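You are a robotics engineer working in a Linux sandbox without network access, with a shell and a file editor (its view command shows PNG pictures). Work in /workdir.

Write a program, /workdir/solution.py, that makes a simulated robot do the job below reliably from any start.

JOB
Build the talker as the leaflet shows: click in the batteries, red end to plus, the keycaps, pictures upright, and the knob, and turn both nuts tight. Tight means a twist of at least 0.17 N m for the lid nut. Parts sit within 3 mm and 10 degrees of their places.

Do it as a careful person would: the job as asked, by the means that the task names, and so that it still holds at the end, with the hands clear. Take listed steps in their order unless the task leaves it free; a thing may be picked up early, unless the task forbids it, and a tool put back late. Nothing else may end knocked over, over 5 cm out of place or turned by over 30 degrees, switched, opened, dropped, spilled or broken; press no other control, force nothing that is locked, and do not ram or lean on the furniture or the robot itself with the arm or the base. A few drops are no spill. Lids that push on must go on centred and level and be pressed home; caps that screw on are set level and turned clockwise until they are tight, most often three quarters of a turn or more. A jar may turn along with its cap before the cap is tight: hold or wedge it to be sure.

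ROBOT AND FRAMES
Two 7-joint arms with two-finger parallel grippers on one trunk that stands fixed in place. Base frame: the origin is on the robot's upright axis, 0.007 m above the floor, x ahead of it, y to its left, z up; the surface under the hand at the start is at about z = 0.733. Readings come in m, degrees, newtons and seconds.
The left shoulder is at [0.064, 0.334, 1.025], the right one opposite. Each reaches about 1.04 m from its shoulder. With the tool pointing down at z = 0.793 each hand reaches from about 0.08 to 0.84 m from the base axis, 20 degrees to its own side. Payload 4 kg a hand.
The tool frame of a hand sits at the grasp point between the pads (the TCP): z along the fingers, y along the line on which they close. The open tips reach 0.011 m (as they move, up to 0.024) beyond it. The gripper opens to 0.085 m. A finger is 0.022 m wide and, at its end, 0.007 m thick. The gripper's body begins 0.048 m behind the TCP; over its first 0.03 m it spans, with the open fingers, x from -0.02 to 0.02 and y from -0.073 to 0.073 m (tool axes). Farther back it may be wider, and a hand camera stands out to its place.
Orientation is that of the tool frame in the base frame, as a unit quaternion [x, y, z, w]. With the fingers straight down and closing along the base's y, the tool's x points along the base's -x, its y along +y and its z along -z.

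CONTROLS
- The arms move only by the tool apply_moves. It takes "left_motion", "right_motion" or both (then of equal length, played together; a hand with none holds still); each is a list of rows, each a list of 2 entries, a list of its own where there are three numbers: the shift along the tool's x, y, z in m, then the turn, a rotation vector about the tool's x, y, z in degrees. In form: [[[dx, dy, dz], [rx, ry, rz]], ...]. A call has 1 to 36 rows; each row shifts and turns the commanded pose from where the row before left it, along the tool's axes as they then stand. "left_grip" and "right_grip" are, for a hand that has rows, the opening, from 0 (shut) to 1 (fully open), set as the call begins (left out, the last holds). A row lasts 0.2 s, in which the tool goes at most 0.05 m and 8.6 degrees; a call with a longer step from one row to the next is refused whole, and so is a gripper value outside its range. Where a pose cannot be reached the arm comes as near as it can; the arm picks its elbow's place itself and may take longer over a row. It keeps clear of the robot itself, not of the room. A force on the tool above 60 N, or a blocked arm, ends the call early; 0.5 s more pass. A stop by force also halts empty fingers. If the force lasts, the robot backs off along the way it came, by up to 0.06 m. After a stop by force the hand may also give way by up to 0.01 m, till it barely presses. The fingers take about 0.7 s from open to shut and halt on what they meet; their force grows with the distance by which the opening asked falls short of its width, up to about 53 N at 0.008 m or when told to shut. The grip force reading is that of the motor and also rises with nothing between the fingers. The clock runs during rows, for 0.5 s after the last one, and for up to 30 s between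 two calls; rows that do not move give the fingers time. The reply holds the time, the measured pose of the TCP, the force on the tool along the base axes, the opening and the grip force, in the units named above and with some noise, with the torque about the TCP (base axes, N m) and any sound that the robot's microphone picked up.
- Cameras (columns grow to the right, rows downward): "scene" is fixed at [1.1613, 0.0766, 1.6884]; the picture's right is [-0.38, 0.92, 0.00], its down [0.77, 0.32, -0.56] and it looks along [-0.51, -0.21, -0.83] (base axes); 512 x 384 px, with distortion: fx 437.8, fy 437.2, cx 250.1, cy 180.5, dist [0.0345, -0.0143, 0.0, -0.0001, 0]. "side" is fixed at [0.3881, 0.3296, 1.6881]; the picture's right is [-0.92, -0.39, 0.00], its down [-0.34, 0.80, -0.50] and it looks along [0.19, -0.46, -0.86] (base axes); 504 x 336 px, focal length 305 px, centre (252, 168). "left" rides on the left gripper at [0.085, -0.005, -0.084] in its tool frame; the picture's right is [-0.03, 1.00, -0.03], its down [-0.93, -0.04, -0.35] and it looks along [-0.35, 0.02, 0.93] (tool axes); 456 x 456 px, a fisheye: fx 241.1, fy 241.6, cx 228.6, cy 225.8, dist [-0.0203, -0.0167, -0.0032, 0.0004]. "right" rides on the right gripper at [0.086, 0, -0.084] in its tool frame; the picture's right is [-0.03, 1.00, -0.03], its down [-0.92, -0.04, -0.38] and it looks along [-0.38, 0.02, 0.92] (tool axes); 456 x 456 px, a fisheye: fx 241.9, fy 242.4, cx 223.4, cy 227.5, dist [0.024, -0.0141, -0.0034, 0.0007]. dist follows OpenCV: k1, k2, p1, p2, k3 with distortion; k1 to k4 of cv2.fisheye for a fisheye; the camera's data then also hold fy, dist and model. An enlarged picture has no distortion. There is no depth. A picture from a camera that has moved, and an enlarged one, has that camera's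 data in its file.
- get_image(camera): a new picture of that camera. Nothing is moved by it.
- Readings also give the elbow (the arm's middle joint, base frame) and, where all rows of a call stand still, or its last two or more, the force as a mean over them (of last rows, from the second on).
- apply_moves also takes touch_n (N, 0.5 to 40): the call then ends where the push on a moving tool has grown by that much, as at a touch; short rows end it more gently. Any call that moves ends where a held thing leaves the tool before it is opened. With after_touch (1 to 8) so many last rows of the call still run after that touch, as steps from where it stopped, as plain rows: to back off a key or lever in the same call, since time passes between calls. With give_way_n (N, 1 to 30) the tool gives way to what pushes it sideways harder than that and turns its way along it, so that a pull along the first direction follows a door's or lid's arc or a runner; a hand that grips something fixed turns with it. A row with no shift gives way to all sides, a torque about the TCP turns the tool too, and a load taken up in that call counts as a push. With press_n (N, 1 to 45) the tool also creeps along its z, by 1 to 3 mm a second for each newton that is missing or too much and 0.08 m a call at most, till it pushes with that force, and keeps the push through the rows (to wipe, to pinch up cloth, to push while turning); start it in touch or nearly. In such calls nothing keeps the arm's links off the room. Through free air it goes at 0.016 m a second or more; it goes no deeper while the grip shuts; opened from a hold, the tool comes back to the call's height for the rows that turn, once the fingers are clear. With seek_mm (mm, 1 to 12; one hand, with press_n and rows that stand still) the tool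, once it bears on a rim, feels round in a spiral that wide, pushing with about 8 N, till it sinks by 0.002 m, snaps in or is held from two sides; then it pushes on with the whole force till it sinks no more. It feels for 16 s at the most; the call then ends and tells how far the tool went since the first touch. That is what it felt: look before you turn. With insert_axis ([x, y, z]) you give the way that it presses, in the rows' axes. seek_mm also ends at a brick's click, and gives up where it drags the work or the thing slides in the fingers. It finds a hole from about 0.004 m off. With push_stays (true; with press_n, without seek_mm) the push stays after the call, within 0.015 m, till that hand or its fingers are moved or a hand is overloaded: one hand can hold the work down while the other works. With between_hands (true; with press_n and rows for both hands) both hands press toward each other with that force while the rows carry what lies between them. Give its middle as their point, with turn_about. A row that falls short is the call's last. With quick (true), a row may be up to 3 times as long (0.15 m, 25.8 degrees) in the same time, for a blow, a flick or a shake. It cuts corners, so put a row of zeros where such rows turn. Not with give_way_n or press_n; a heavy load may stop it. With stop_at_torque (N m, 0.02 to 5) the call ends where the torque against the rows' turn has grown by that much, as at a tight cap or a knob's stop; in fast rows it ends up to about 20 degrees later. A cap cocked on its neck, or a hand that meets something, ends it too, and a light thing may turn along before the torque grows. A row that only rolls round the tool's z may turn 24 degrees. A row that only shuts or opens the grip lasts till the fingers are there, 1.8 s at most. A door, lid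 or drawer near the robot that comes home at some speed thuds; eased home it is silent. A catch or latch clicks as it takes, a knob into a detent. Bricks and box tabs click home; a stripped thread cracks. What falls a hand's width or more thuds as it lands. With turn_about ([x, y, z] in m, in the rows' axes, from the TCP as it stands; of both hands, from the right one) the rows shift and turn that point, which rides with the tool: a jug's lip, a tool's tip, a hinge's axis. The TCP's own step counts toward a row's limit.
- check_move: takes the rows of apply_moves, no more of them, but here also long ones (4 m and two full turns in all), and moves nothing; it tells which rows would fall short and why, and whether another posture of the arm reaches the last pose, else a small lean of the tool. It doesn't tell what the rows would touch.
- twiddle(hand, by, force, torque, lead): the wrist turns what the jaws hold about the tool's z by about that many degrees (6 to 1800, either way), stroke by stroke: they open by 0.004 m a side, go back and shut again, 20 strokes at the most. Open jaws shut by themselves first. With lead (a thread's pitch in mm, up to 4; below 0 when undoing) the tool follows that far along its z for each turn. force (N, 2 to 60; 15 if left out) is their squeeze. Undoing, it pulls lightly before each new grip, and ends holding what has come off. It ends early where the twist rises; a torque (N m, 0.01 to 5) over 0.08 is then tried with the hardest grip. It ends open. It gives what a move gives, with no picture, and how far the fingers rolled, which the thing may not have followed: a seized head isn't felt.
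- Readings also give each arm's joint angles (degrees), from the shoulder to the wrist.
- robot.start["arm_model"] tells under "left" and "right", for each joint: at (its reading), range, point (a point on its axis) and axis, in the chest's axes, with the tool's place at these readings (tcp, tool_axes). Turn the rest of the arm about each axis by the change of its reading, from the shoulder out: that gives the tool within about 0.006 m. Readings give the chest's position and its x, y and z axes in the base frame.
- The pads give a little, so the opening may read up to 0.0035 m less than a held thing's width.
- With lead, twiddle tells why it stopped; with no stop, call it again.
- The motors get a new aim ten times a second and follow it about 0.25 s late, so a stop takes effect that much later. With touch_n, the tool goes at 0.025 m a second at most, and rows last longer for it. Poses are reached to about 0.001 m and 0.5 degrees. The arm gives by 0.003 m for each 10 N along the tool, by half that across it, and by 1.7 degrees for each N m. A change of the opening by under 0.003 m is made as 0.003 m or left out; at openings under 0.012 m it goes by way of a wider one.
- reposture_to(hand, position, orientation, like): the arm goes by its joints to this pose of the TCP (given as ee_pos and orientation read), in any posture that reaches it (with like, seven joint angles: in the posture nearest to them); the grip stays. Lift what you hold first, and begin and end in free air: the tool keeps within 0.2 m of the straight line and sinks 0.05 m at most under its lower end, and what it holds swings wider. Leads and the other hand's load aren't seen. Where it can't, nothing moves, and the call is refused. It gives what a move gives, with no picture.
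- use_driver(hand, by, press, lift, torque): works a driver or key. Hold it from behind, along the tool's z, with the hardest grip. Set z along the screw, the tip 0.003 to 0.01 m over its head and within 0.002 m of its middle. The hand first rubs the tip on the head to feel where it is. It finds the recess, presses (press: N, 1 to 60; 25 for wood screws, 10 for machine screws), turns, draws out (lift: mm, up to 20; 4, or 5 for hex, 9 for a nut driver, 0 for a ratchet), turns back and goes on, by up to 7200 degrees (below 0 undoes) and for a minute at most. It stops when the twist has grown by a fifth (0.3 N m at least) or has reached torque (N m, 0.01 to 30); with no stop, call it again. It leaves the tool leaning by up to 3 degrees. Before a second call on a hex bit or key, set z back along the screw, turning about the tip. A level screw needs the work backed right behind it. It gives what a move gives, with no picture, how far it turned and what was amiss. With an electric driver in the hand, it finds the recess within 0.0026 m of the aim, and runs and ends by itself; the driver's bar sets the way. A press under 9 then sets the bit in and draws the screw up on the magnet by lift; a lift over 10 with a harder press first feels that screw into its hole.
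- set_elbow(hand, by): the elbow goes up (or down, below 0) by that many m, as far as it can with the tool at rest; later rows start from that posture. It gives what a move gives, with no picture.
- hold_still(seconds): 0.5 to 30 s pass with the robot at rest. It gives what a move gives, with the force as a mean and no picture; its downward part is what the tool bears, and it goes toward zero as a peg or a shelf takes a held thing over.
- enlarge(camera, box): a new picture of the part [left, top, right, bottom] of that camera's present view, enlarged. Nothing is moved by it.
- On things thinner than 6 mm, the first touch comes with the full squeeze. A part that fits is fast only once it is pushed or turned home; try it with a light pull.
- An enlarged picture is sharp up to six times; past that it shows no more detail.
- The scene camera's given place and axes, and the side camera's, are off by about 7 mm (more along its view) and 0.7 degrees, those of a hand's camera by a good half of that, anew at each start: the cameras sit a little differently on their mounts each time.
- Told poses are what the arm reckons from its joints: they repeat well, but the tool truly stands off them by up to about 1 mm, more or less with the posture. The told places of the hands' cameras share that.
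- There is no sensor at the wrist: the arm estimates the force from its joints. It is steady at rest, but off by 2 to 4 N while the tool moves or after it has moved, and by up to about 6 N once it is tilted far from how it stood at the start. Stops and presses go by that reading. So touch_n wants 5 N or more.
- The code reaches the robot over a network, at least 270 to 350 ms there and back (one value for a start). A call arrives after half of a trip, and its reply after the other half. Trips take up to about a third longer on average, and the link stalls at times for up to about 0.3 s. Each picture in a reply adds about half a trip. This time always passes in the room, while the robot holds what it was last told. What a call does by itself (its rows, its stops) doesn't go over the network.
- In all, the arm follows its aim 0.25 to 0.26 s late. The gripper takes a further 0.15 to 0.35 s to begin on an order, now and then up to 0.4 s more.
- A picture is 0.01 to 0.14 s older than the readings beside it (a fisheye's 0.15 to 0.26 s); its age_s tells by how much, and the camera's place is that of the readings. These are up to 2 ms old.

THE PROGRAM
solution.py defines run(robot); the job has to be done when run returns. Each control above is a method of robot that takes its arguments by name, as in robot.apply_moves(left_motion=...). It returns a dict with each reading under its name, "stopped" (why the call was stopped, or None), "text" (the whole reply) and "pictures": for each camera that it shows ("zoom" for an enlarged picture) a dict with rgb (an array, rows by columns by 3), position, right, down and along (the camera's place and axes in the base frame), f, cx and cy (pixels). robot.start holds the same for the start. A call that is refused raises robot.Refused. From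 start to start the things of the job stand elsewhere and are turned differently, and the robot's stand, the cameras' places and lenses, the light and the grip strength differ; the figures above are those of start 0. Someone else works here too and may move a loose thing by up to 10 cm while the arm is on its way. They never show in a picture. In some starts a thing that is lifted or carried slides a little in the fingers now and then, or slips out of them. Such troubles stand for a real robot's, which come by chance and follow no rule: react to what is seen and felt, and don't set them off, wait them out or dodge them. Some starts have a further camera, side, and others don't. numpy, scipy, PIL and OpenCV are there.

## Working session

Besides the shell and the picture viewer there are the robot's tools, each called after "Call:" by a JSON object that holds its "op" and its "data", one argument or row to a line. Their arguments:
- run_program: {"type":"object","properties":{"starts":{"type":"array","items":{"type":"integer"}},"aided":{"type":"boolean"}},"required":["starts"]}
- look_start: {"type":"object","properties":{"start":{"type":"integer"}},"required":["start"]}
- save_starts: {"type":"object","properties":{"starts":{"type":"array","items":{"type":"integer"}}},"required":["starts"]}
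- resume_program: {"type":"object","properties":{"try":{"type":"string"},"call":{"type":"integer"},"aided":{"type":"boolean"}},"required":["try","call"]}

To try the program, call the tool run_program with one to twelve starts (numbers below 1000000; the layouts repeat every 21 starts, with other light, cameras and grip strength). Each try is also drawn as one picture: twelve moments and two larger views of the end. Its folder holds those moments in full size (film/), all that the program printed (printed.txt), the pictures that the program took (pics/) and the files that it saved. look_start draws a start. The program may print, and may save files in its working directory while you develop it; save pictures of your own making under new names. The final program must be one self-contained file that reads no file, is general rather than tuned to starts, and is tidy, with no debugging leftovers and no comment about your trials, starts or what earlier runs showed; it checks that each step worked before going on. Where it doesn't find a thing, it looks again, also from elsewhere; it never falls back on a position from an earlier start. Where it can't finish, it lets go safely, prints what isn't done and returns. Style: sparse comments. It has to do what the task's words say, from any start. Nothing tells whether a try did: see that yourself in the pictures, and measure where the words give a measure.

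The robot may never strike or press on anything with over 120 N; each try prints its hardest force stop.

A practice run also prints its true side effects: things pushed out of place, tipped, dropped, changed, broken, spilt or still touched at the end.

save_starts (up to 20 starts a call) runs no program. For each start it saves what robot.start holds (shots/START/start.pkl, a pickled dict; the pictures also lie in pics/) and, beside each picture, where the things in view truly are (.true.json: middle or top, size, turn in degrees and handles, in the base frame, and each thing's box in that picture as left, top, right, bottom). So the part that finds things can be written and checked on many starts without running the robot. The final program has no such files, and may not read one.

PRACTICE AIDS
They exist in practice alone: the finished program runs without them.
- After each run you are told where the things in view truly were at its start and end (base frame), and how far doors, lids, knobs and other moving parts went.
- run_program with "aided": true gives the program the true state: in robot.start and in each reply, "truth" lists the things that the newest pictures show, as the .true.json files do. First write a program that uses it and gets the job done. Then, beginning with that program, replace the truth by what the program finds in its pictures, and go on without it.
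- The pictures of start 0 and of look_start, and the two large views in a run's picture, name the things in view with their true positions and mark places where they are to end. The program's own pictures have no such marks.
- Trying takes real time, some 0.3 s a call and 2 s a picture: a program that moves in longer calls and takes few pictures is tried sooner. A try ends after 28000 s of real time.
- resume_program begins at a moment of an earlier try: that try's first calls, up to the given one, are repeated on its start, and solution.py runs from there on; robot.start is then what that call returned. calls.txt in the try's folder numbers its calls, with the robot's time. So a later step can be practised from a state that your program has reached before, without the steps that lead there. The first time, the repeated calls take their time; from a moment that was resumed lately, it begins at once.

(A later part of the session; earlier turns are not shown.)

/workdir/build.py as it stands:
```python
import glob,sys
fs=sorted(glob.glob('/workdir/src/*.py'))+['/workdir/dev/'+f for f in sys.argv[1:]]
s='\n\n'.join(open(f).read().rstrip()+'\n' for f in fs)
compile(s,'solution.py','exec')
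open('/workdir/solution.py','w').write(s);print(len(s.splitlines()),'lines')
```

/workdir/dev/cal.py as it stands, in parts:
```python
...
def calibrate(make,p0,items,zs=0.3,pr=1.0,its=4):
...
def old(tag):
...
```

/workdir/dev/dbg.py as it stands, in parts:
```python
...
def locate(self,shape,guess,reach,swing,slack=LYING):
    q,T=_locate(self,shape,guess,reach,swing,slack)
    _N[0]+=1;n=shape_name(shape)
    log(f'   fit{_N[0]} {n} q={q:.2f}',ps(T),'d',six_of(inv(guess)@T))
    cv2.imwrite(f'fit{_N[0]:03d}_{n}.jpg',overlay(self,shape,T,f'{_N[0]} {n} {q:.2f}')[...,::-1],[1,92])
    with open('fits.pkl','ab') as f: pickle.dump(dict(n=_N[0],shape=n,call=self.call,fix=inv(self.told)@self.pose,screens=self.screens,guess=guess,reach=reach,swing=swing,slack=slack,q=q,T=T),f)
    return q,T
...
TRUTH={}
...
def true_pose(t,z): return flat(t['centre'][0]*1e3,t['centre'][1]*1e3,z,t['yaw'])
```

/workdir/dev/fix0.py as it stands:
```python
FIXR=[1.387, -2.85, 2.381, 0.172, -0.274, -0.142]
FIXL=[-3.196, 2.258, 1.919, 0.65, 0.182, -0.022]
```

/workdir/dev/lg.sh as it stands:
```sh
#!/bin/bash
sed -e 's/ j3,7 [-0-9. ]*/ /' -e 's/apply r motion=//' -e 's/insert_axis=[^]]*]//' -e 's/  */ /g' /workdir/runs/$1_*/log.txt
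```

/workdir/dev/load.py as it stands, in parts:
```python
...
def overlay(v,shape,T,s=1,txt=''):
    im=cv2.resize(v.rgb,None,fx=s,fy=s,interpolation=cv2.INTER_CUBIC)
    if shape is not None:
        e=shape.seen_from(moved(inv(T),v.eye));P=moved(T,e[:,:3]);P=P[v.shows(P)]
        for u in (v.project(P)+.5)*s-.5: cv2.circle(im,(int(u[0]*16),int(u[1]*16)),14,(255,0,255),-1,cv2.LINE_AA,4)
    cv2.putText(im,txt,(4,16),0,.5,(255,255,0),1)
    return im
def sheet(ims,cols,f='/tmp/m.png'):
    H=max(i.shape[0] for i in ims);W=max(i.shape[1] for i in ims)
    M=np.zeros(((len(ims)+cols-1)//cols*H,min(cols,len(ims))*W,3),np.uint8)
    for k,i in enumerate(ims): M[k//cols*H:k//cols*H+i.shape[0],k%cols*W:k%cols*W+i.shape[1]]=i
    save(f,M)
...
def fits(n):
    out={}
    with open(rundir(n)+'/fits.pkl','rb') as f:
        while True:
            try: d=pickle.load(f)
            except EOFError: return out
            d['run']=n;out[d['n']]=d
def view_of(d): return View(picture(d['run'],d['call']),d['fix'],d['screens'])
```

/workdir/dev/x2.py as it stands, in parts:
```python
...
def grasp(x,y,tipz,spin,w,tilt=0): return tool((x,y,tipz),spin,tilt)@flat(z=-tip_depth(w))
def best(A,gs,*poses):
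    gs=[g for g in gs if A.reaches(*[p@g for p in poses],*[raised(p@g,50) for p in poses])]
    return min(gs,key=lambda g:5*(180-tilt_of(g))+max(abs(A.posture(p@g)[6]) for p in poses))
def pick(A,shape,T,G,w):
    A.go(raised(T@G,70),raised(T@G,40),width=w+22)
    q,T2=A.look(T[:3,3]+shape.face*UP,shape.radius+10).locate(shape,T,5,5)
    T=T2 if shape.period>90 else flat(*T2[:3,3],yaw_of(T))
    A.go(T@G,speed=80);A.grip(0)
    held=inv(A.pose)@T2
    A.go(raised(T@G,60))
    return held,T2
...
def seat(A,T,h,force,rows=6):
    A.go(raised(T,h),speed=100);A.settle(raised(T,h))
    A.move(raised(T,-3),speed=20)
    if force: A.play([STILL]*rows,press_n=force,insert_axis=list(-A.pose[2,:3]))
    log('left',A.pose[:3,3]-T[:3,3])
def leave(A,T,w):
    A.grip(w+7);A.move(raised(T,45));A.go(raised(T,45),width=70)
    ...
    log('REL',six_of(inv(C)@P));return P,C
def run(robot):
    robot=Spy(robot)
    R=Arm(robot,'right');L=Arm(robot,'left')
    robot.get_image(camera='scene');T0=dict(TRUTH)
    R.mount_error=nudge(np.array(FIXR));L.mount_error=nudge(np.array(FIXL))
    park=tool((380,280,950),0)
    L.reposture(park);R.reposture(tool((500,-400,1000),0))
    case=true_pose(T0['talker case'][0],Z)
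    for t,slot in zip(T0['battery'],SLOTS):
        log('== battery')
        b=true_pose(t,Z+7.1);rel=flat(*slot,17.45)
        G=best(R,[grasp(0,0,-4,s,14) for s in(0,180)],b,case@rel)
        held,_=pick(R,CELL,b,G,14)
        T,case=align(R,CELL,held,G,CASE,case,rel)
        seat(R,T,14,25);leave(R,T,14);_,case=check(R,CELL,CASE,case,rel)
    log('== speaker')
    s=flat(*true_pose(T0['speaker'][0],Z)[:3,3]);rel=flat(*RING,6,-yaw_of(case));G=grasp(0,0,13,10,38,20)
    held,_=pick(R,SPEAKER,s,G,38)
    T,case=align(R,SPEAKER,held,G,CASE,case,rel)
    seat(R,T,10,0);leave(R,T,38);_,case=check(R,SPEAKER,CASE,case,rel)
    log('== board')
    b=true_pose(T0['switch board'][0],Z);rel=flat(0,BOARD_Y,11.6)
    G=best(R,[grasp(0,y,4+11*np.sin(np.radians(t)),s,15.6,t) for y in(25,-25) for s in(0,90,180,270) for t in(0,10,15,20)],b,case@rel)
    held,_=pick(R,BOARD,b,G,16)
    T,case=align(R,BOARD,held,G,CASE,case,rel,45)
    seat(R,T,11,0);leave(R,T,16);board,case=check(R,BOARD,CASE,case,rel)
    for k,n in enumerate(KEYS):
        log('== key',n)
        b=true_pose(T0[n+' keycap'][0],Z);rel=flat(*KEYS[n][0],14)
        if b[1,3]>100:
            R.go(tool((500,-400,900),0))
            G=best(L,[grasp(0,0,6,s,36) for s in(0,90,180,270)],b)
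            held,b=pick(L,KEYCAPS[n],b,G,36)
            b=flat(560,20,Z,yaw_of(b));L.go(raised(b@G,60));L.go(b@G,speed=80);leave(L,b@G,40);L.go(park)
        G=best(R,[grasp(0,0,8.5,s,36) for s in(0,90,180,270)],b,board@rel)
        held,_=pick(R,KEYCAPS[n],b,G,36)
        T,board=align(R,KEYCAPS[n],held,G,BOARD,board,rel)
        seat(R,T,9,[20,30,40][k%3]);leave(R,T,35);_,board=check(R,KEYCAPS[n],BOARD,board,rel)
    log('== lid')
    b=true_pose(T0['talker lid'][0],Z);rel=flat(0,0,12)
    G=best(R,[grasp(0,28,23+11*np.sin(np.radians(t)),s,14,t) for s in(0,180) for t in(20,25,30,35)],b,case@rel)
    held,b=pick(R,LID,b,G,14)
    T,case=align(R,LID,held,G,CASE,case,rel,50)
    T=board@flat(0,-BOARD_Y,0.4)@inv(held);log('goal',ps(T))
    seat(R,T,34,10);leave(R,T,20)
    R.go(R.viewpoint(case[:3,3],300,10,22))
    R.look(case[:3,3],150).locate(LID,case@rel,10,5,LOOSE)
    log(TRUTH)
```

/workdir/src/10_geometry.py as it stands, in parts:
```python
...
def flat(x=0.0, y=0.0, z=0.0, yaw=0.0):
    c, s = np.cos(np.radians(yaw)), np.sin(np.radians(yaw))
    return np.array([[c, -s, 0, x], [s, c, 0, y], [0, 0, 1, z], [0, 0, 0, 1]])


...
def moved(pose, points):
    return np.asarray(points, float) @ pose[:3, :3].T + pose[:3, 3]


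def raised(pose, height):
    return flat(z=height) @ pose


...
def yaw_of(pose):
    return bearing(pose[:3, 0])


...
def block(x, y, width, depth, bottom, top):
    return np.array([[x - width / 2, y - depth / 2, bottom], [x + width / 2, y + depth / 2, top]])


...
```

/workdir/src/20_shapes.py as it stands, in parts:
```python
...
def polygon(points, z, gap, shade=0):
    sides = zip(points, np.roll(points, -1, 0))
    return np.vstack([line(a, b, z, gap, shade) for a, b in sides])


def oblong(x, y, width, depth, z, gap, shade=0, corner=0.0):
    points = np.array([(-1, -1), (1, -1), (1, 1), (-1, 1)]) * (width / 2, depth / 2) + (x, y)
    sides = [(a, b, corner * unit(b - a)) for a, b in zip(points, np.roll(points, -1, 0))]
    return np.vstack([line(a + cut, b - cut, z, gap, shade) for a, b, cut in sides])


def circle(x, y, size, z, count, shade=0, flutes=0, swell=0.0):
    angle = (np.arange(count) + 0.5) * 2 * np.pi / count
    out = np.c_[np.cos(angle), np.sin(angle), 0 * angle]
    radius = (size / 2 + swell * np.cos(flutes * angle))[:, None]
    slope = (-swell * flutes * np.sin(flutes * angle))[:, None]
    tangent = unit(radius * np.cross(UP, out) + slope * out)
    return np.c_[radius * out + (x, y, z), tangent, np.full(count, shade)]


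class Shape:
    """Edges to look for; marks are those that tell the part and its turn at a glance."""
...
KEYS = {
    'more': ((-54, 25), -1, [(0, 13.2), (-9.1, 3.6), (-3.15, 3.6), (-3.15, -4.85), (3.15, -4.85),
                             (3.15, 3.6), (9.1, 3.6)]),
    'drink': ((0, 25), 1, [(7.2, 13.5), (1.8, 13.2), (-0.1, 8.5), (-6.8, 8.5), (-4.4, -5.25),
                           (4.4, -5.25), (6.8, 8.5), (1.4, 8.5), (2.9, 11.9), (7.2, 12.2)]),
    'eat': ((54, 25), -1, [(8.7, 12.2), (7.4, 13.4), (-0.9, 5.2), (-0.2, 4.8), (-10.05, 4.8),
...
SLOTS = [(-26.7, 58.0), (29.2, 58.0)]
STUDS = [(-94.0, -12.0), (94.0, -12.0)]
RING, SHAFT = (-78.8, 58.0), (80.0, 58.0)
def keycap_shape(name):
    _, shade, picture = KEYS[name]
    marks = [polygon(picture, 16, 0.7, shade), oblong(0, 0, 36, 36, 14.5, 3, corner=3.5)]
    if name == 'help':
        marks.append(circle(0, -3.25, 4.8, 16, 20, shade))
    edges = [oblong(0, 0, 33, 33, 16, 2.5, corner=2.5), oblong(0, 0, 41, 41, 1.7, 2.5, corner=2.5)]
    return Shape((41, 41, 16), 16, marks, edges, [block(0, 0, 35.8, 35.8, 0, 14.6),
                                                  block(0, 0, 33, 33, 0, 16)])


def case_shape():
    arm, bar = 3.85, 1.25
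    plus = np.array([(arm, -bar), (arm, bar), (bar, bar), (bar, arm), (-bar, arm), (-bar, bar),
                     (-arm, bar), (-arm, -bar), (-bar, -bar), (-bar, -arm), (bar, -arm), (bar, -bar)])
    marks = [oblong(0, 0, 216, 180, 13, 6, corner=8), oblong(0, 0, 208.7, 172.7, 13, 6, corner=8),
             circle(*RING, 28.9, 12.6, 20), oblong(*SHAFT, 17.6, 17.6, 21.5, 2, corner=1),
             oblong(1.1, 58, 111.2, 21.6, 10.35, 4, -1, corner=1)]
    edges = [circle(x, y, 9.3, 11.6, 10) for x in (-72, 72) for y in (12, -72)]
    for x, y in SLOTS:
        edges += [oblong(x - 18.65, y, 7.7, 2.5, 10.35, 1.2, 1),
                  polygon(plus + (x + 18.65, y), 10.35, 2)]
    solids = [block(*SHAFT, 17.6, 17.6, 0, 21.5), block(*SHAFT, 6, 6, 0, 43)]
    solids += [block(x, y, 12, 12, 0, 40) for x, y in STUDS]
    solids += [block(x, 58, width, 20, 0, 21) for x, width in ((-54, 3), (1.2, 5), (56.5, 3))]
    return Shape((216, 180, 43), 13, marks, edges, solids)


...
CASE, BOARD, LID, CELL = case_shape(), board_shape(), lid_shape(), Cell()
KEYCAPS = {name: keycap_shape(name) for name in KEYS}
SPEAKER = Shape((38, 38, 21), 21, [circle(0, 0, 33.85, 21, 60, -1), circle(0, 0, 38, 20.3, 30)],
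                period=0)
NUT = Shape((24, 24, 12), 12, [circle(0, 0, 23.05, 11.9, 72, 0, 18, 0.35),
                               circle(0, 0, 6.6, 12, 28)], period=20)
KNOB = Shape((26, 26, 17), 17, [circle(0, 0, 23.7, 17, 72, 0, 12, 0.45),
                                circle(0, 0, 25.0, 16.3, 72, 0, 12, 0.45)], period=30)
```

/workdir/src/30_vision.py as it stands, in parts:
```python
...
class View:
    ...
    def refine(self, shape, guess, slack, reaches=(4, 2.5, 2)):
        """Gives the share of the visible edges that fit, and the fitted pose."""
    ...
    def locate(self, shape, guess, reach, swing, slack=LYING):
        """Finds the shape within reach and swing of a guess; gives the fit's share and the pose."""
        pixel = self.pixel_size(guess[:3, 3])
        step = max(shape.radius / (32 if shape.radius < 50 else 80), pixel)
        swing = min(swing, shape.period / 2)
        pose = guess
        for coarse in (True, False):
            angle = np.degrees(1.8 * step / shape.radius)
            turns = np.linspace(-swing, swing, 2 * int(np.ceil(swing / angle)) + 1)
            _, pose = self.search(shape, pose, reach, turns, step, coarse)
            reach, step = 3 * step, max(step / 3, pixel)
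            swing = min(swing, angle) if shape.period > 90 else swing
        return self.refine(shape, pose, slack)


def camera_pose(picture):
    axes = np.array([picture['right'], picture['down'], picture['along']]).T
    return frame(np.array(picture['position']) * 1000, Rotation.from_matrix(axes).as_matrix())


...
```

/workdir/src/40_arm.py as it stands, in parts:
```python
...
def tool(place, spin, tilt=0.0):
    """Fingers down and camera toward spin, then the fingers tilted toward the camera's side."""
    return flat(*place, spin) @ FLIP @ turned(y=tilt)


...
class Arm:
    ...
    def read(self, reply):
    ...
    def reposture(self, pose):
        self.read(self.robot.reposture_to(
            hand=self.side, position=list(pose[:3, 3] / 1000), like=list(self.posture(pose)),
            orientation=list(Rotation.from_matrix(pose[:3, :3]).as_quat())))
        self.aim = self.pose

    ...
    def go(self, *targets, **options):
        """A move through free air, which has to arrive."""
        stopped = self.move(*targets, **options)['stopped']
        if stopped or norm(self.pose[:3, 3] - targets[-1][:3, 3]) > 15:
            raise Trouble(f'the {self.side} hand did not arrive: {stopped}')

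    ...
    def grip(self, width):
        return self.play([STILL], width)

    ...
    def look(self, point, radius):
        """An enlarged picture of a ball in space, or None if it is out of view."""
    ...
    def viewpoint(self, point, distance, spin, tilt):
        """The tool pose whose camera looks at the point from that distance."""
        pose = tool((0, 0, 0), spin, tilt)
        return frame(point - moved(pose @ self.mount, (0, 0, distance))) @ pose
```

View /tmp/a.png

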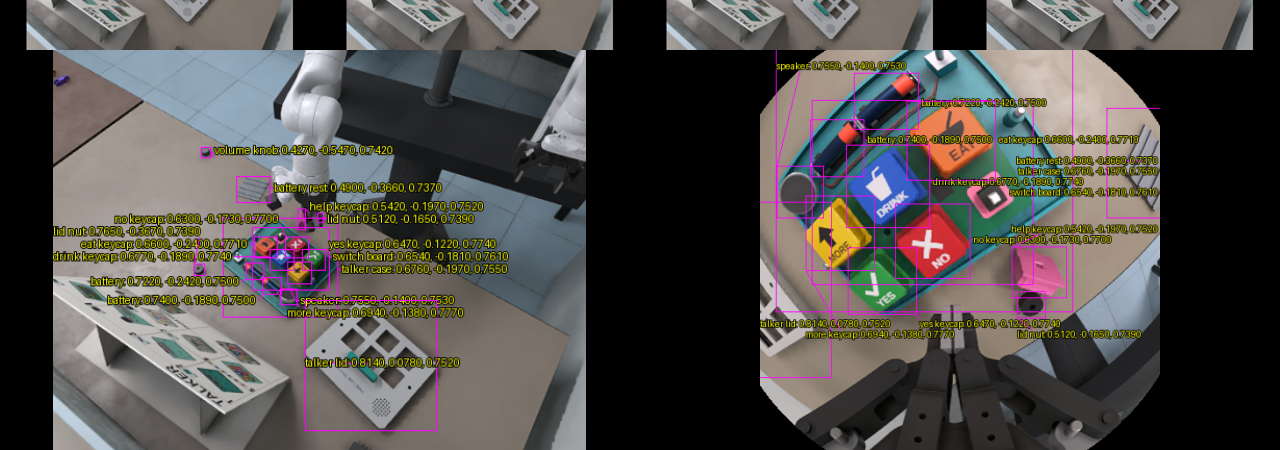

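```bash
cd /workdir/dev && cat > cal2.py <<'E'
from cal import *
F=fits(10);G=fits(11)
def octagon(w,d,c): 
    x,y=w/2,d/2
    return [(-x+c,-y),(x-c,-y),(x,-y+c),(x,y-c),(x-c,y),(-x+c,y),(-x,y-c),(-x,-y+c)]
def mk(p):
    marks=[polygon(octagon(216+p[0],180+p[0],p[1]),13,5),oblong(0,0,216-2*p[2],180-2*p[2],13,6,corner=8),oblong(0,0,216-2*p[2],180-2*p[2],p[3],6,corner=8),oblong(0,0,216+p[0],180+p[0],p[4],6,corner=8),
      circle(*RING, 28.9, 12.6, 20), oblong(p[11],p[12], 17.6, 17.6, p[13], 2, corner=1),oblong(1.1, 58, 111.2, 21.6, 10.35, 4, -1, corner=1),circle(p[11],p[12],p[9],p[10],10)]
    for x,y in STUDS: marks+=[circle(np.sign(x)*p[14],p[15],p[5],p[6],16),circle(np.sign(x)*p[14],p[15],p[7],p[8],10)]
    sol=[block(s*106.2,0,3.2,180,0.2,12.8) for s in(-1,1)]+[block(0,s*88.2,216,3.2,0.2,12.8) for s in(-1,1)]+[block(0,0,215,179,.2,5.5)]
    sol+=[block(x,y,8,8,0,27) for x,y in STUDS]+[block(x,y,5,5,0,39) for x,y in STUDS]
    return Shape((216,180,43),13,marks,[],sol)
items=[[view_of(d),d['T'],733.3] for d in (F[1],F[5],F[11],F[16],G[3],G[5],G[8],G[10])]+[[v,v.locate(CASE,T,4,2)[1],733.3] for v,T in list(old('talker case'))[:13:2]]
p=calibrate(mk,[0,6.5,3.65,6.3,0,12,27.6,3.9,40.2,3.6,43,80,58,21.5,94,-12],items,its=3)
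ims=[overlay(v,mk(p),T,1.6) for v,T,z in (items[0],items[4])]
def mk(p,name='more'):
    _, shade, picture = KEYS[name]
    marks = [polygon(np.array(picture)*p[0]/20+(0,p[5]), 16, 0.7, shade), oblong(0, 0, p[1], p[1], p[2], 3, corner=3.5)]
    edges = [oblong(0, 0, p[3], p[3], p[7], 2.5, corner=2.5), oblong(0, 0, p[4], p[4], p[6], 2.5, corner=2.5)]
    return Shape((41, 41, 16), 16, marks, edges, [block(0, 0, 35.6, 35.6, 0, 14.2),block(0, 0, 32.5, 32.5, 0, 15.6)])
for n in KEYS:
    items=[[view_of(d),d['T'],733.3] for d in G.values() if d['shape']==n and d['T'][2,3]<736 and abs(d['fix'][0,3]-1.387)<.01]+[[v,v.locate(KEYCAPS[n],T,4,2)[1],733.3] for v,T in old(n+' keycap')]
    print(n);p=calibrate(lambda p:mk(p,n),[20,36,14.5,33,41,0,1.7,16],items,its=2)
for tag,sh in(('lid nut',NUT),('volume knob',KNOB)):
    ims+=[overlay(v,sh,v.locate(sh,T,4,30)[1],1.6) for v,T in list(old(tag))[1:2]]
sheet([np.uint8(255*(i/255.)**.6) for i in ims],2,'/tmp/a.png')
E
time python3 cal2.py
```

```text
params [ -0.21   7.05   3.75   6.26   4.22  11.87  27.48   4.05  40.18   3.48  43.    79.96  58.1   21.79  93.94 -11.85]
  q 0.93 [676.01 -194.79 733.26 yaw -107.93 tilt 0.03] free dz -0.06
  q 0.89 [676.45 -194.39 733.40 yaw -107.91 tilt 0.03] free dz 0.22
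  q 0.85 [674.86 -196.82 733.57 yaw -108.53 tilt 0.10] free dz 0.50
  q 0.89 [675.06 -197.76 733.11 yaw -108.67 tilt 0.03] free dz -0.37
  q 0.93 [676.54 -194.60 733.35 yaw -107.91 tilt 0.01] free dz 0.13
  q 0.95 [676.59 -194.39 733.38 yaw -107.78 tilt 0.06] free dz 0.17
  q 0.90 [676.58 -194.26 733.35 yaw -107.77 tilt 0.03] free dz 0.28
  q 0.88 [676.80 -193.86 733.39 yaw -107.82 tilt 0.05] free dz 0.26
  q 0.93 [675.99 -194.83 733.21 yaw -107.92 tilt 0.03] free dz -0.18
  q 0.92 [676.19 -195.22 733.08 yaw -107.92 tilt 0.01] free dz -0.43
  q 0.88 [676.05 -195.10 733.30 yaw -107.96 tilt 0.06] free dz -0.02
  q 0.94 [676.29 -194.61 733.37 yaw -107.89 tilt 0.09] free dz 0.14
  q 0.93 [676.02 -195.30 733.26 yaw -108.00 tilt 0.02] free dz -0.03
  q 0.80 [676.48 -194.60 733.49 yaw -107.95 tilt 0.06] free dz 0.43
  q 0.86 [676.25 -194.92 733.35 yaw -107.94 tilt 0.05] free dz 0.10
moreTraceback (most recent call last):
  File "/workdir/dev/cal2.py", line 23, in <module>
    print(n);p=calibrate(lambda p:mk(p,n),[20,36,14.5,33,41,0,1.7,16],items,its=2)
               ~~~~~~~~~^^^^^^^^^^^^^^^^^^^^^^^^^^^^^^^^^^^^^^^^^^^^^^^^^^^^^^^^^^
  File "/workdir/dev/cal.py", line 22, in calibrate
    r=least_squares(res,np.r_[p,np.zeros(4*len(items))],max_nfev=15);p=r.x[:len(p)]
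    return func(*args, **kwargs)
    result = trf(vector_fun.fun, vector_fun.jac, x0, f0, J0, lb, ub, ftol, xtol,
                 gtol, max_nfev, x_scale, loss_function, tr_solver,
                 tr_options.copy(), verbose, callback=callback_wrapped)
    return trf_no_bounds(
        fun, jac, x0, f0, J0, ftol, xtol, gtol, max_nfev, x_scale,
        loss_function, tr_solver, tr_options, verbose, callback=callback)
    f_new = fun(x_new)
    self._update_fun()
    ~~~~~~~~~~~~~~~~^^
    self.f = self.fun_wrapped(xp_copy(self.x))
             ~~~~~~~~~~~~~~~~^^^^^^^^^^^^^^^^^
    return np.atleast_1d(self.fun(x))
                         ~~~~~~~~^^^
    return self.f(x, *self.args, **self.kwargs)
           ~~~~~~^^^^^^^^^^^^^^^^^^^^^^^^^^^^^^
  File "/workdir/dev/cal.py", line 19, in res
    T2=T@flat(*d);r=((v.project(moved(T2,e[idx,:3]))-tg)*ac).sum(1)
                                         ~^^^^^^^^
IndexError: index 220 is out of bounds for axis 0 with size 220

real	0m9.206s
user	0m13.547s
sys	0m0.185s
```

View /tmp/a.png

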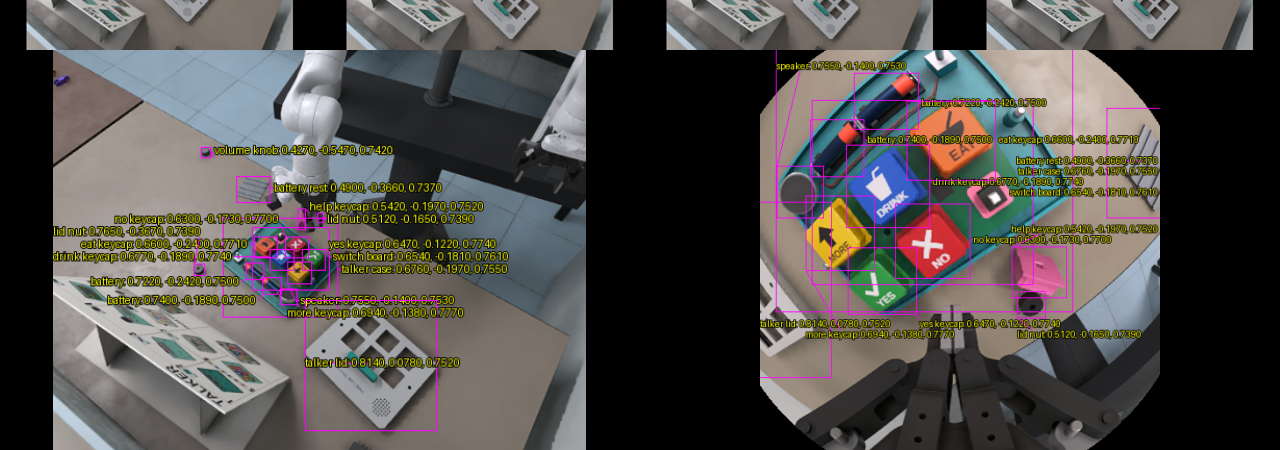

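```bash
cd /workdir/dev && python3 - <<'E'
s=open('cal2.py').read()
a=s.index("    marks = [polygon(np.array(picture)");b=s.index("    return Shape((41, 41")
s=s[:a]+'''    def sc(e,k,dy=0): e=e.copy();e[:,:2]*=k;e[:,1]+=dy;return e
    marks = [sc(polygon(picture, 16, 0.7, shade),p[0]/20,p[5]), sc(oblong(0, 0, 36,36, p[2], 3, corner=3.5),p[1]/36)]
    edges = [sc(oblong(0, 0, 33,33, p[7], 2.5, corner=2.5),p[3]/33), sc(oblong(0, 0, 41,41, p[6], 2.5, corner=2.5),p[4]/41)]
'''+s[b:]
s=s.replace("6.3,0,12","6.3,4,12")
open('cal2.py','w').write(s)
E
rm /tmp/a.png; time python3 cal2.py | grep -A3 -B1 params
```

```text
params [ -0.2    7.07   3.75   6.26   8.83  11.87  27.48   4.06  40.18   3.48  43.    79.95  58.09  21.79  93.94 -11.86]
  q 0.93 [676.02 -194.79 733.25 yaw -107.93 tilt 0.03] free dz -0.06
  q 0.88 [676.45 -194.40 733.40 yaw -107.91 tilt 0.03] free dz 0.22
  q 0.85 [674.86 -196.82 733.56 yaw -108.53 tilt 0.10] free dz 0.50
--
more
params [19.98 36.12 14.26 33.16 41.16  0.04  1.57 15.91]
  q 0.96 [594.47 -457.34 733.30 yaw 33.57 tilt 0.01] free dz 0.02
  q 1.00 [595.14 -457.07 733.30 yaw 33.59 tilt 0.02] free dz 0.01
  q 0.99 [595.34 -457.26 733.38 yaw 33.55 tilt 0.03] free dz 0.26
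--
drink
params [20.1  36.05 14.27 33.08 41.12 -0.04  1.38 16.  ]
  q 1.00 [600.36 -643.14 733.46 yaw -3.13 tilt 0.02] free dz 0.40
  q 0.98 [600.53 -642.46 733.19 yaw -3.10 tilt 0.01] free dz -0.35
eat
params [20.15 36.23 14.2  33.23 41.31  0.04  1.36 15.82]
  q 0.95 [559.55 20.02 733.22 yaw -138.89 tilt 0.02] free dz -0.33
  q 1.00 [621.31 123.09 733.26 yaw -138.68 tilt 0.05] free dz -0.14
  q 0.94 [621.56 123.14 733.50 yaw -138.71 tilt 0.02] free dz 0.52
--
yes
params [20.15 36.04 14.21 33.05 41.03 -0.01  1.48 15.87]
  q 0.96 [567.06 -556.10 733.29 yaw 134.00 tilt 0.02] free dz -0.09
  q 0.98 [566.78 -556.06 733.30 yaw 134.04 tilt 0.02] free dz -0.01
  q 0.93 [566.66 -555.91 733.31 yaw 133.97 tilt 0.01] free dz 0.08
no
params [20.22 36.09 14.2  33.1  41.04 -0.04  1.37 15.8 ]
  q 0.98 [529.91 -73.74 733.33 yaw -59.73 tilt 0.02] free dz 0.03
  q 0.99 [529.99 -73.79 733.24 yaw -59.75 tilt 0.00] free dz -0.20
  q 1.00 [529.72 -73.81 733.35 yaw -59.75 tilt 0.02] free dz 0.14
help
params [20.22 36.24 14.24 33.24 41.37 -0.02  1.54 15.95]
  q 0.96 [559.88 19.77 733.20 yaw 81.73 tilt 0.03] free dz -0.38
  q 0.94 [612.32 295.45 733.35 yaw 82.19 tilt 0.01] free dz 0.11
  q 0.94 [612.53 295.79 733.32 yaw 82.16 tilt 0.04] free dz 0.01
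real	0m13.820s
user	0m21.271s
sys	0m0.204s
```

View /tmp/a.png

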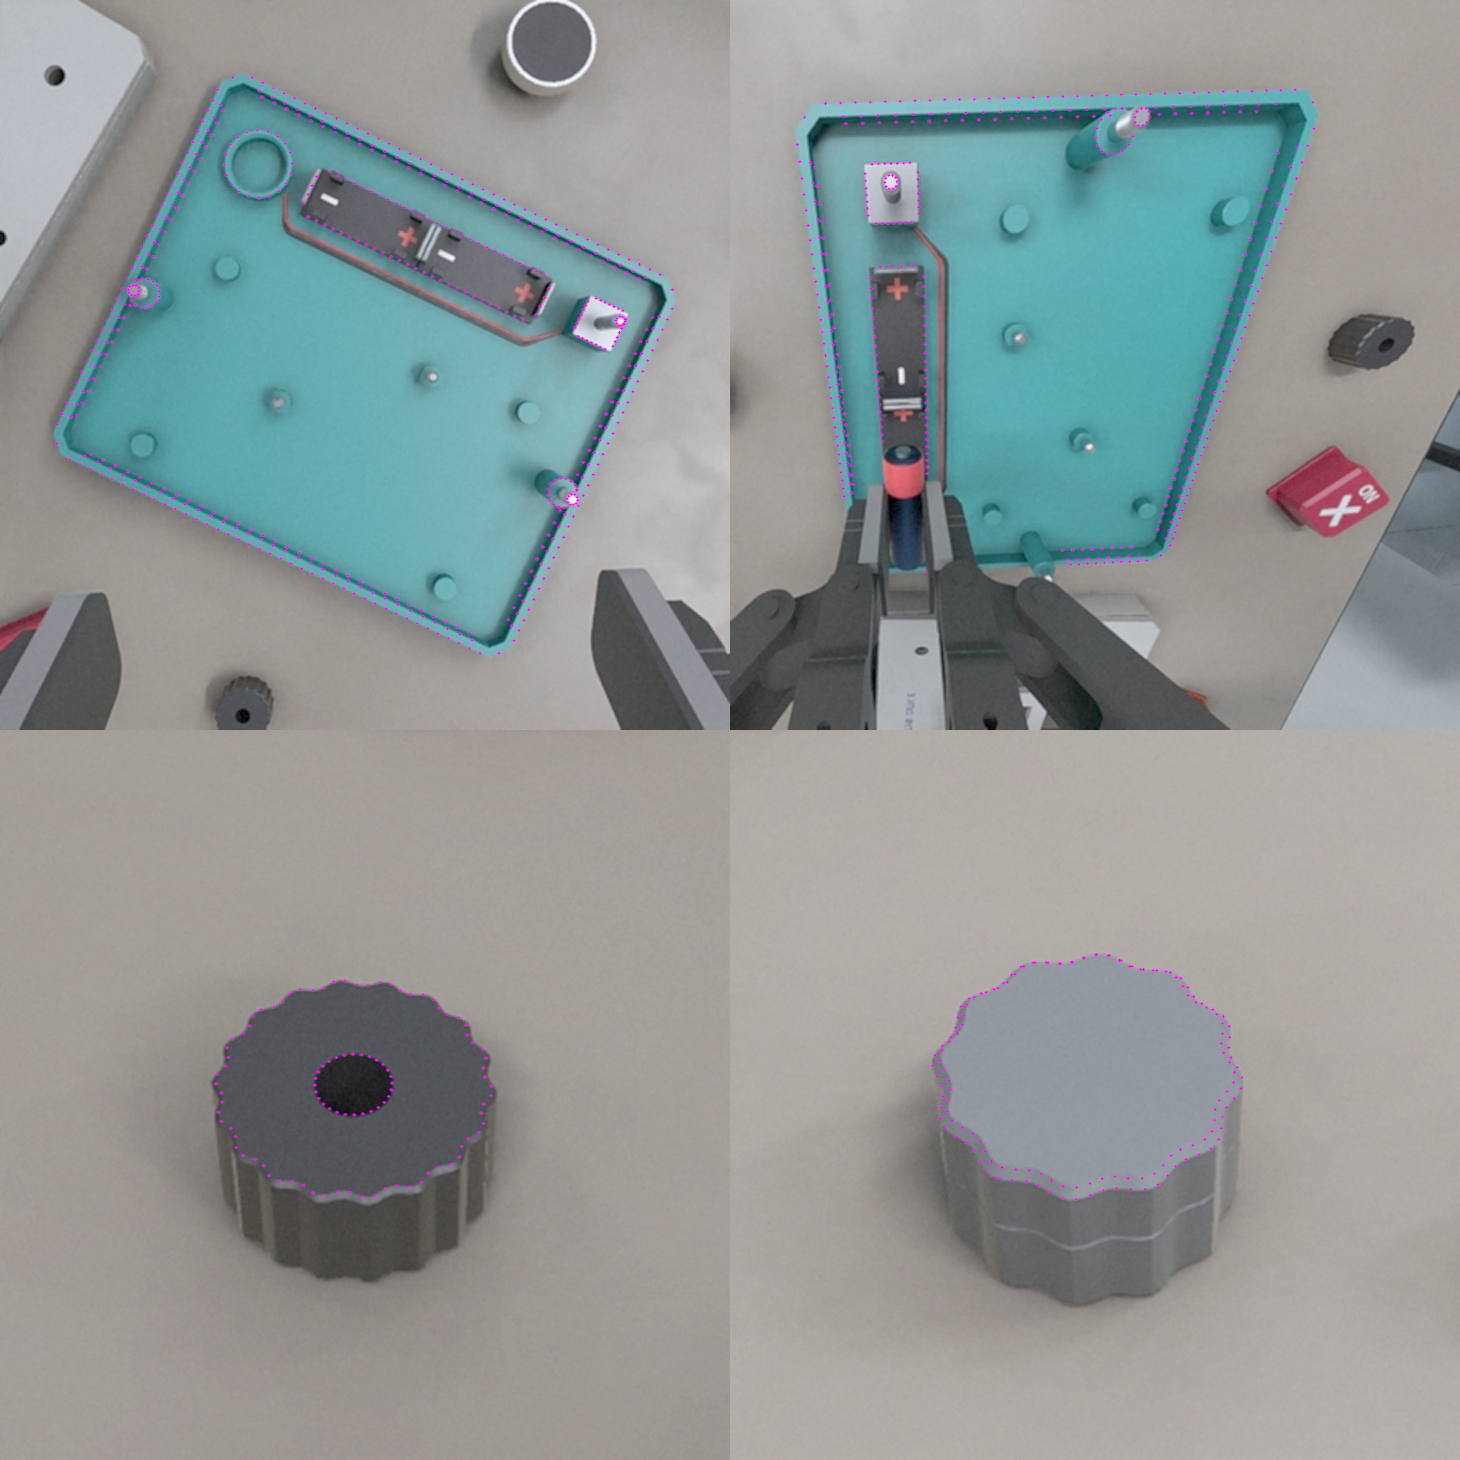

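```bash
cd /workdir/dev && python3 - <<'E'
s=open('../src/20_shapes.py').read()
s=s.replace("""polygon(picture, 16, 0.7, shade), oblong(0, 0, 36, 36, 14.5, 3, corner=3.5)]""","""polygon(1.007 * np.array(picture), 16, 0.7, shade),
             oblong(0, 0, 36.1, 36.1, 14.25, 3, corner=3.5)]""")
s=s.replace("""[oblong(0, 0, 33, 33, 16, 2.5, corner=2.5), oblong(0, 0, 41, 41, 1.7, 2.5, corner=2.5)]""","""[oblong(0, 0, 33.1, 33.1, 15.9, 2.5, corner=2.5),
             oblong(0, 0, 41.1, 41.1, 1.45, 2.5, corner=2.5)]""")
s=s.replace("block(0, 0, 35.8, 35.8, 0, 14.6)","block(0, 0, 35.8, 35.8, 0, 14.2)").replace("block(0, 0, 33, 33, 0, 16)","block(0, 0, 33, 33, 0, 15.8)")
s=s.replace("""    marks = [oblong(0, 0, 216, 180, 13, 6, corner=8), oblong(0, 0, 208.7, 172.7, 13, 6, corner=8),
             circle(*RING, 28.9, 12.6, 20), oblong(*SHAFT, 17.6, 17.6, 21.5, 2, corner=1),""","""    marks = [octagon(215.8, 179.8, 7.05, 13, 5), oblong(0, 0, 208.5, 172.5, 13, 6, corner=8),
             oblong(0, 0, 208.5, 172.5, 6.25, 6, corner=8),
             circle(*RING, 28.9, 12.6, 20), oblong(*SHAFT, 17.6, 17.6, 21.8, 2, corner=1),""")
s=s.replace("""    solids = [block(*SHAFT, 17.6, 17.6, 0, 21.5), block(*SHAFT, 6, 6, 0, 43)]
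    solids += [block(x, y, 12, 12, 0, 40) for x, y in STUDS]
""","""    edges.append(circle(*SHAFT, 3.5, 43, 10))
    solids = [block(*SHAFT, 17.6, 17.6, 0, 21.6), block(*SHAFT, 6, 6, 0, 42.8)]
    for side, stud in zip((-1, 1), STUDS):
        edges += [circle(*stud, 11.9, 27.5, 16), circle(*stud, 4.05, 40.2, 10)]
        solids += [block(*stud, 11, 11, 0, 27.3), block(*stud, 6, 6, 0, 40),
                   block(side * 106.1, 0, 3.4, 180, 0, 12.8), block(0, side * 88.1, 216, 3.4, 0, 12.8)]
""")
s=s.replace("def circle(","""def octagon(width, depth, cut, z, gap):
    x, y = width / 2, depth / 2
    half = np.array([(x - cut, -y), (x, cut - y), (x, y - cut), (x - cut, y)])
    return polygon([*half, *-half], z, gap)


def circle(""")
open('../src/20_shapes.py','w').write(s)
s=open('../src/30_vision.py').read()
s=s.replace("        return self.refine(shape, pose, slack)\n","        return max((self.refine(shape, start, slack) for start in (pose, guess)), key=lambda fit: fit[0])\n")
open('../src/30_vision.py','w').write(s)
s=open('x2.py').read()
s=s.replace("""    for t,slot in zip(T0['battery'],SLOTS):""","""    G=best(R,[grasp(0,-88.1,7.5,s,4) for s in(0,180)],case)
    R.go(raised(case@G,60),width=24);q,case=R.look(case[:3,3],150).locate(CASE,case,5,3)
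    R.go(case@G,speed=80);R.grip(0);case=flat(-10,-70)@case;R.go(case@G,speed=50);leave(R,case@G,14)
    q,case=R.look(case[:3,3],150).locate(CASE,case,15,8)
    for t,slot in zip(T0['battery'],SLOTS):""")
s=s.replace("""rel=flat(*RING,6,-yaw_of(case));G=grasp(0,0,13,10,38,20)
    held,_=pick(R,SPEAKER,s,G,38)
""","""rel=flat(*RING,6);G=grasp(0,0,9,10,38,20)
    held,_=pick(R,SPEAKER,s,G,38)
    show(R,L,held,park)
    s=flat(470,-480,Z);R.go(raised(s@G,60));R.go(s@G,speed=80);leave(R,s@G,44)
    G=grasp(0,0,10,0,38)
    held,_=pick(R,SPEAKER,s,G,38)
""")
s=s.replace("rel=flat(*KEYS[n][0],14)","rel=flat(*KEYS[n][0],11)")
s=s.replace("[grasp(0,0,6,s,36) for s","[grasp(0,0,3,s,36) for s").replace("[grasp(0,0,8.5,s,36) for s in(0,90,180,270)]","[grasp(0,0,3,s,36) for s in(90,270)]")
s=s.replace("""        T,board=align""","""        if k==0: show(R,L,held,park)
        T,board=align""")
s=s.replace("seat(R,T,9,[20,30,40][k%3]);leave(R,T,35)","seat(R,T,9,[20,30,40][k%3]);leave(R,T,33)")
s=s.replace("""    b=true_pose(T0['talker lid'][0],Z);rel=flat(0,0,12)
    G=best(R,[grasp(0,28,23+11*np.sin(np.radians(t)),s,14,t) for s in(0,180) for t in(20,25,30,35)],b,case@rel)
    held,b=pick(R,LID,b,G,14)
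""","""    robot.get_image(camera='scene');b=true_pose(TRUTH['talker lid'][0],Z);rel=flat(0,0,12)
    G=best(R,[grasp(0,28,22+11*np.sin(np.radians(t)),s,14,t) for s in(0,180) for t in(20,25,30,35,40,45)],b,case@rel)
    held,b=pick(R,LID,b,G,14)
""")
s=s.replace("def run(","""def show(R,L,held,park):
    back=R.aim
    T=tool((560,-120,900),90,65);R.go(raised(back,80),T)
    P=(R.pose@held)[:3,3]
    for t in(50,75):
        L.go(L.viewpoint(P,230,-90,t));L.look(P,35)
    L.reposture(park);R.go(tool((600,-300,900),0));R.reposture(tool((600,-300,900),0))
def run(""")
open('x2.py','w').write(s)
E
cd .. && python3 build.py dbg.py fix0.py x2.py
```

```text
769 lines
```

Call:
{"op": "run_program", "data": {
  "starts": [0],
  "aided": true
}}

```text
start 0: the program crashed; ended at 107 s after 55 calls; force stops 0; side effects: talker speaker is still touched; picture: runs/012_start0/film.png
truly, at the start (base frame, m): talker case middle [0.677, -0.195, 0.755], turned -108.0 degrees; speaker middle [0.821, -0.253, 0.744], turned 25.0 degrees; switch board middle [0.802, -0.57, 0.743], turned 164.0 degrees; talker lid middle [0.757, 0.046, 0.752], turned -113.0 degrees; battery middle [0.472, -0.594, 0.74], turned -32.0 degrees; battery middle [0.44, -0.451, 0.74], turned -73.0 degrees; more keycap middle [0.595, -0.458, 0.741], turned 34.0 degrees; drink keycap middle [0.601, -0.643, 0.741], turned -3.0 degrees; eat keycap middle [0.622, 0.123, 0.741], turned -138.0 degrees; yes keycap middle [0.567, -0.557, 0.741], turned 134.0 degrees; no keycap middle [0.531, -0.074, 0.741], turned -60.0 degrees; help keycap middle [0.613, 0.295, 0.741], turned 82.0 degrees; lid nut middle [0.521, -0.163, 0.739], turned -37.0 degrees; lid nut middle [0.765, -0.367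, 0.739], turned 1.0 degrees; volume knob middle [0.427, -0.547, 0.742], turned -79.0 degrees; battery rest middle [0.49, -0.366, 0.737], turned -86.0 degrees
truly, at the end (base frame, m): talker case middle [0.667, -0.264, 0.755], turned -108.0 degrees; speaker middle [0.561, -0.099, 0.891], turned 106.0 degrees; switch board middle [0.802, -0.57, 0.743], turned 164.0 degrees; talker lid middle [0.757, 0.046, 0.752], turned -113.0 degrees; battery middle [0.731, -0.256, 0.75], turned -108.0 degrees; battery middle [0.713, -0.31, 0.75], turned -108.0 degrees; more keycap middle [0.595, -0.458, 0.741], turned 34.0 degrees; drink keycap middle [0.601, -0.643, 0.741], turned -3.0 degrees; eat keycap middle [0.622, 0.123, 0.741], turned -138.0 degrees; yes keycap middle [0.567, -0.557, 0.741], turned 134.0 degrees; no keycap middle [0.531, -0.074, 0.741], turned -60.0 degrees; help keycap middle [0.613, 0.295, 0.741], turned 82.0 degrees; lid nut middle [0.521, -0.163, 0.739], turned -37.0 degrees; lid nut middle [0.765, -0.367, 0.739], turned 1.0 degrees; volume knob middle [0.427, -0.547, 0.742], turned -79.0 degrees; battery rest middle [0.49, -0.366, 0.737], turned -86.0 degrees
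Traceback (most recent call last):
  File "solution.py", line 735, in run
    show(R,L,held,park)
    ~~~~^^^^^^^^^^^^^^^
  File "solution.py", line 711, in show
    L.go(L.viewpoint(P,230,-90,t));L.look(P,35)
    ~~~~^^^^^^^^^^^^^^^^^^^^^^^^^^
  File "solution.py", line 581, in go
    raise Trouble(f'the {self.side} hand did not arrive: {stopped}')
<run_path>.Trouble: the left hand did not arrive: stopped in row 4 (left hand): the arm was blocked (upper arm on something outside); the commanded pose is now the measured one
```

```bash
cd /workdir/dev && ./lg.sh 012 | head -12 | cut -c1-200; python3 - <<'E'
s=open('x2.py').read()
a=s.index("    T=tool((560,-120");b=s.index("def run(")
s=s[:a]+"""    T=tool((850,-120,1300),25,120);R.go(tool((600,-300,950),0),tool((750,-200,1200),15,50),T)
    P=(R.pose@held)[:3,3];c=R.robot.start['pictures']['scene'];X=moved(inv(camera_pose(c)),P);u=X[:2]/X[2]*c['f']+(c['cx'],c['cy'])
    R.robot.enlarge(camera='scene',box=[int(x) for x in np.clip([*(u-38),*(u+38)],0,[512,384,512,384])])
    R.go(tool((750,-200,1200),15,50));R.reposture(tool((600,-300,950),0))
"""+s[b:]
s=s.replace("T=tool((850,-120,1300),25,120)","T=tool((860,-80,1270),25,120)")
open('x2.py','w').write(s)
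E
cd .. && python3 build.py dbg.py fix0.py x2.py
```

```text
4 9.7 repos l [379.80 280.00 950.50 yaw -0.23 tilt 0.23] F [0.0, 0.7, 0.0] M [-0.01, -0.05, -0.03] w 85.2 0.0 
5 18.4 repos r [500.00 -400.10 1000.10 yaw 0.00 tilt 0.11] F [-1.4, -0.8, -0.9] M [0.04, -0.2, 0.0] w 85.2 0.0 
6 21.3 10 grip=0.282 [593.30 -167.20 825.70 yaw 71.86 tilt 0.34] F [-1.1, -0.4, -0.5] M [-0.02, -0.07, -0.02] w 24.3 0.0 
 fit1 CASE q=0.85 [675.80 -195.01 732.90 yaw -107.96 tilt 0.02] d [ 0.38 -1.14 -0.4 -0.01 0.02 0.04]
8 23.8 5 [592.00 -168.10 765.20 yaw 72.27 tilt 0.23] F [-2.2, -0.5, -0.8] M [0.02, -0.3, -0.03] w 24.3 0.2 
9 25.5 1 grip=0.0 [591.90 -168.10 765.30 yaw 72.18 tilt 0.23] F [-2.8, -1.1, -0.7] M [0.04, -0.46, -0.06] w 3.6 48.8 
10 28.3 9 [582.50 -238.40 765.10 yaw 72.18 tilt 0.00] F [-1.6, -1.9, -0.7] M [0.28, -0.15, 0.0] w 3.6 49.1 
11 29.8 1 grip=0.247 [582.30 -237.80 765.20 yaw 72.02 tilt 0.00] F [-0.4, -1.1, -1.8] M [0.2, -0.12, 0.02] w 20.7 0.1 
12 31.1 2 [582.50 -237.60 810.20 yaw 72.02 tilt 0.11] F [-1.5, 0.3, -1.8] M [-0.07, -0.2, 0.05] w 20.7 0.1 
13 33.0 2 grip=0.824 [582.30 -237.60 809.70 yaw 72.02 tilt 0.00] F [-1.6, 0.4, -1.9] M [-0.08, -0.21, 0.04] w 69.9 0.1 
 fit2 CASE q=0.81 [665.94 -264.36 732.93 yaw -108.07 tilt 0.04] d [-0.66 -0.07 0.03 -0. 0.01 -0.12]
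== battery
768 lines
```

Call:
{"op": "run_program", "data": {
  "starts": [0],
  "aided": true
}}

```text
start 0: the program ran to its end; ended at 410 s after 239 calls; force stops 0; side effects: none; picture: runs/013_start0/film.png
truly, at the start (base frame, m): talker case middle [0.677, -0.195, 0.755], turned -108.0 degrees; speaker middle [0.821, -0.253, 0.744], turned 25.0 degrees; switch board middle [0.802, -0.57, 0.743], turned 164.0 degrees; talker lid middle [0.757, 0.046, 0.752], turned -113.0 degrees; battery middle [0.472, -0.594, 0.74], turned -32.0 degrees; battery middle [0.44, -0.451, 0.74], turned -73.0 degrees; more keycap middle [0.595, -0.458, 0.741], turned 34.0 degrees; drink keycap middle [0.601, -0.643, 0.741], turned -3.0 degrees; eat keycap middle [0.622, 0.123, 0.741], turned -138.0 degrees; yes keycap middle [0.567, -0.557, 0.741], turned 134.0 degrees; no keycap middle [0.531, -0.074, 0.741], turned -60.0 degrees; help keycap middle [0.613, 0.295, 0.741], turned 82.0 degrees; lid nut middle [0.521, -0.163, 0.739], turned -37.0 degrees; lid nut middle [0.765, -0.367, 0.739], turned 1.0 degrees; volume knob middle [0.427, -0.547, 0.742], turned -79.0 degrees; battery rest middle [0.49, -0.366, 0.737], turned -86.0 degrees
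truly, at the end (base frame, m): talker case middle [0.664, -0.264, 0.755], turned -109.0 degrees; speaker middle [0.745, -0.208, 0.75], turned -84.0 degrees; switch board middle [0.635, -0.253, 0.755], turned -109.0 degrees; talker lid middle [0.664, -0.264, 0.765], turned -109.0 degrees; battery middle [0.728, -0.257, 0.75], turned -108.0 degrees; battery middle [0.71, -0.31, 0.75], turned -109.0 degrees; more keycap middle [0.677, -0.211, 0.766], turned -109.0 degrees; drink keycap middle [0.659, -0.261, 0.765], turned -109.0 degrees; eat keycap middle [0.642, -0.313, 0.765], turned -109.0 degrees; yes keycap middle [0.629, -0.194, 0.765], turned -109.0 degrees; no keycap middle [0.612, -0.245, 0.765], turned -109.0 degrees; help keycap middle [0.594, -0.296, 0.765], turned -110.0 degrees; lid nut middle [0.521, -0.163, 0.739], turned -37.0 degrees; lid nut middle [0.765, -0.367, 0.739], turned 1.0 degrees; volume knob middle [0.427, -0.547, 0.742], turned -79.0 degrees; battery rest middle [0.49, -0.366, 0.737], turned -86.0 degrees
```

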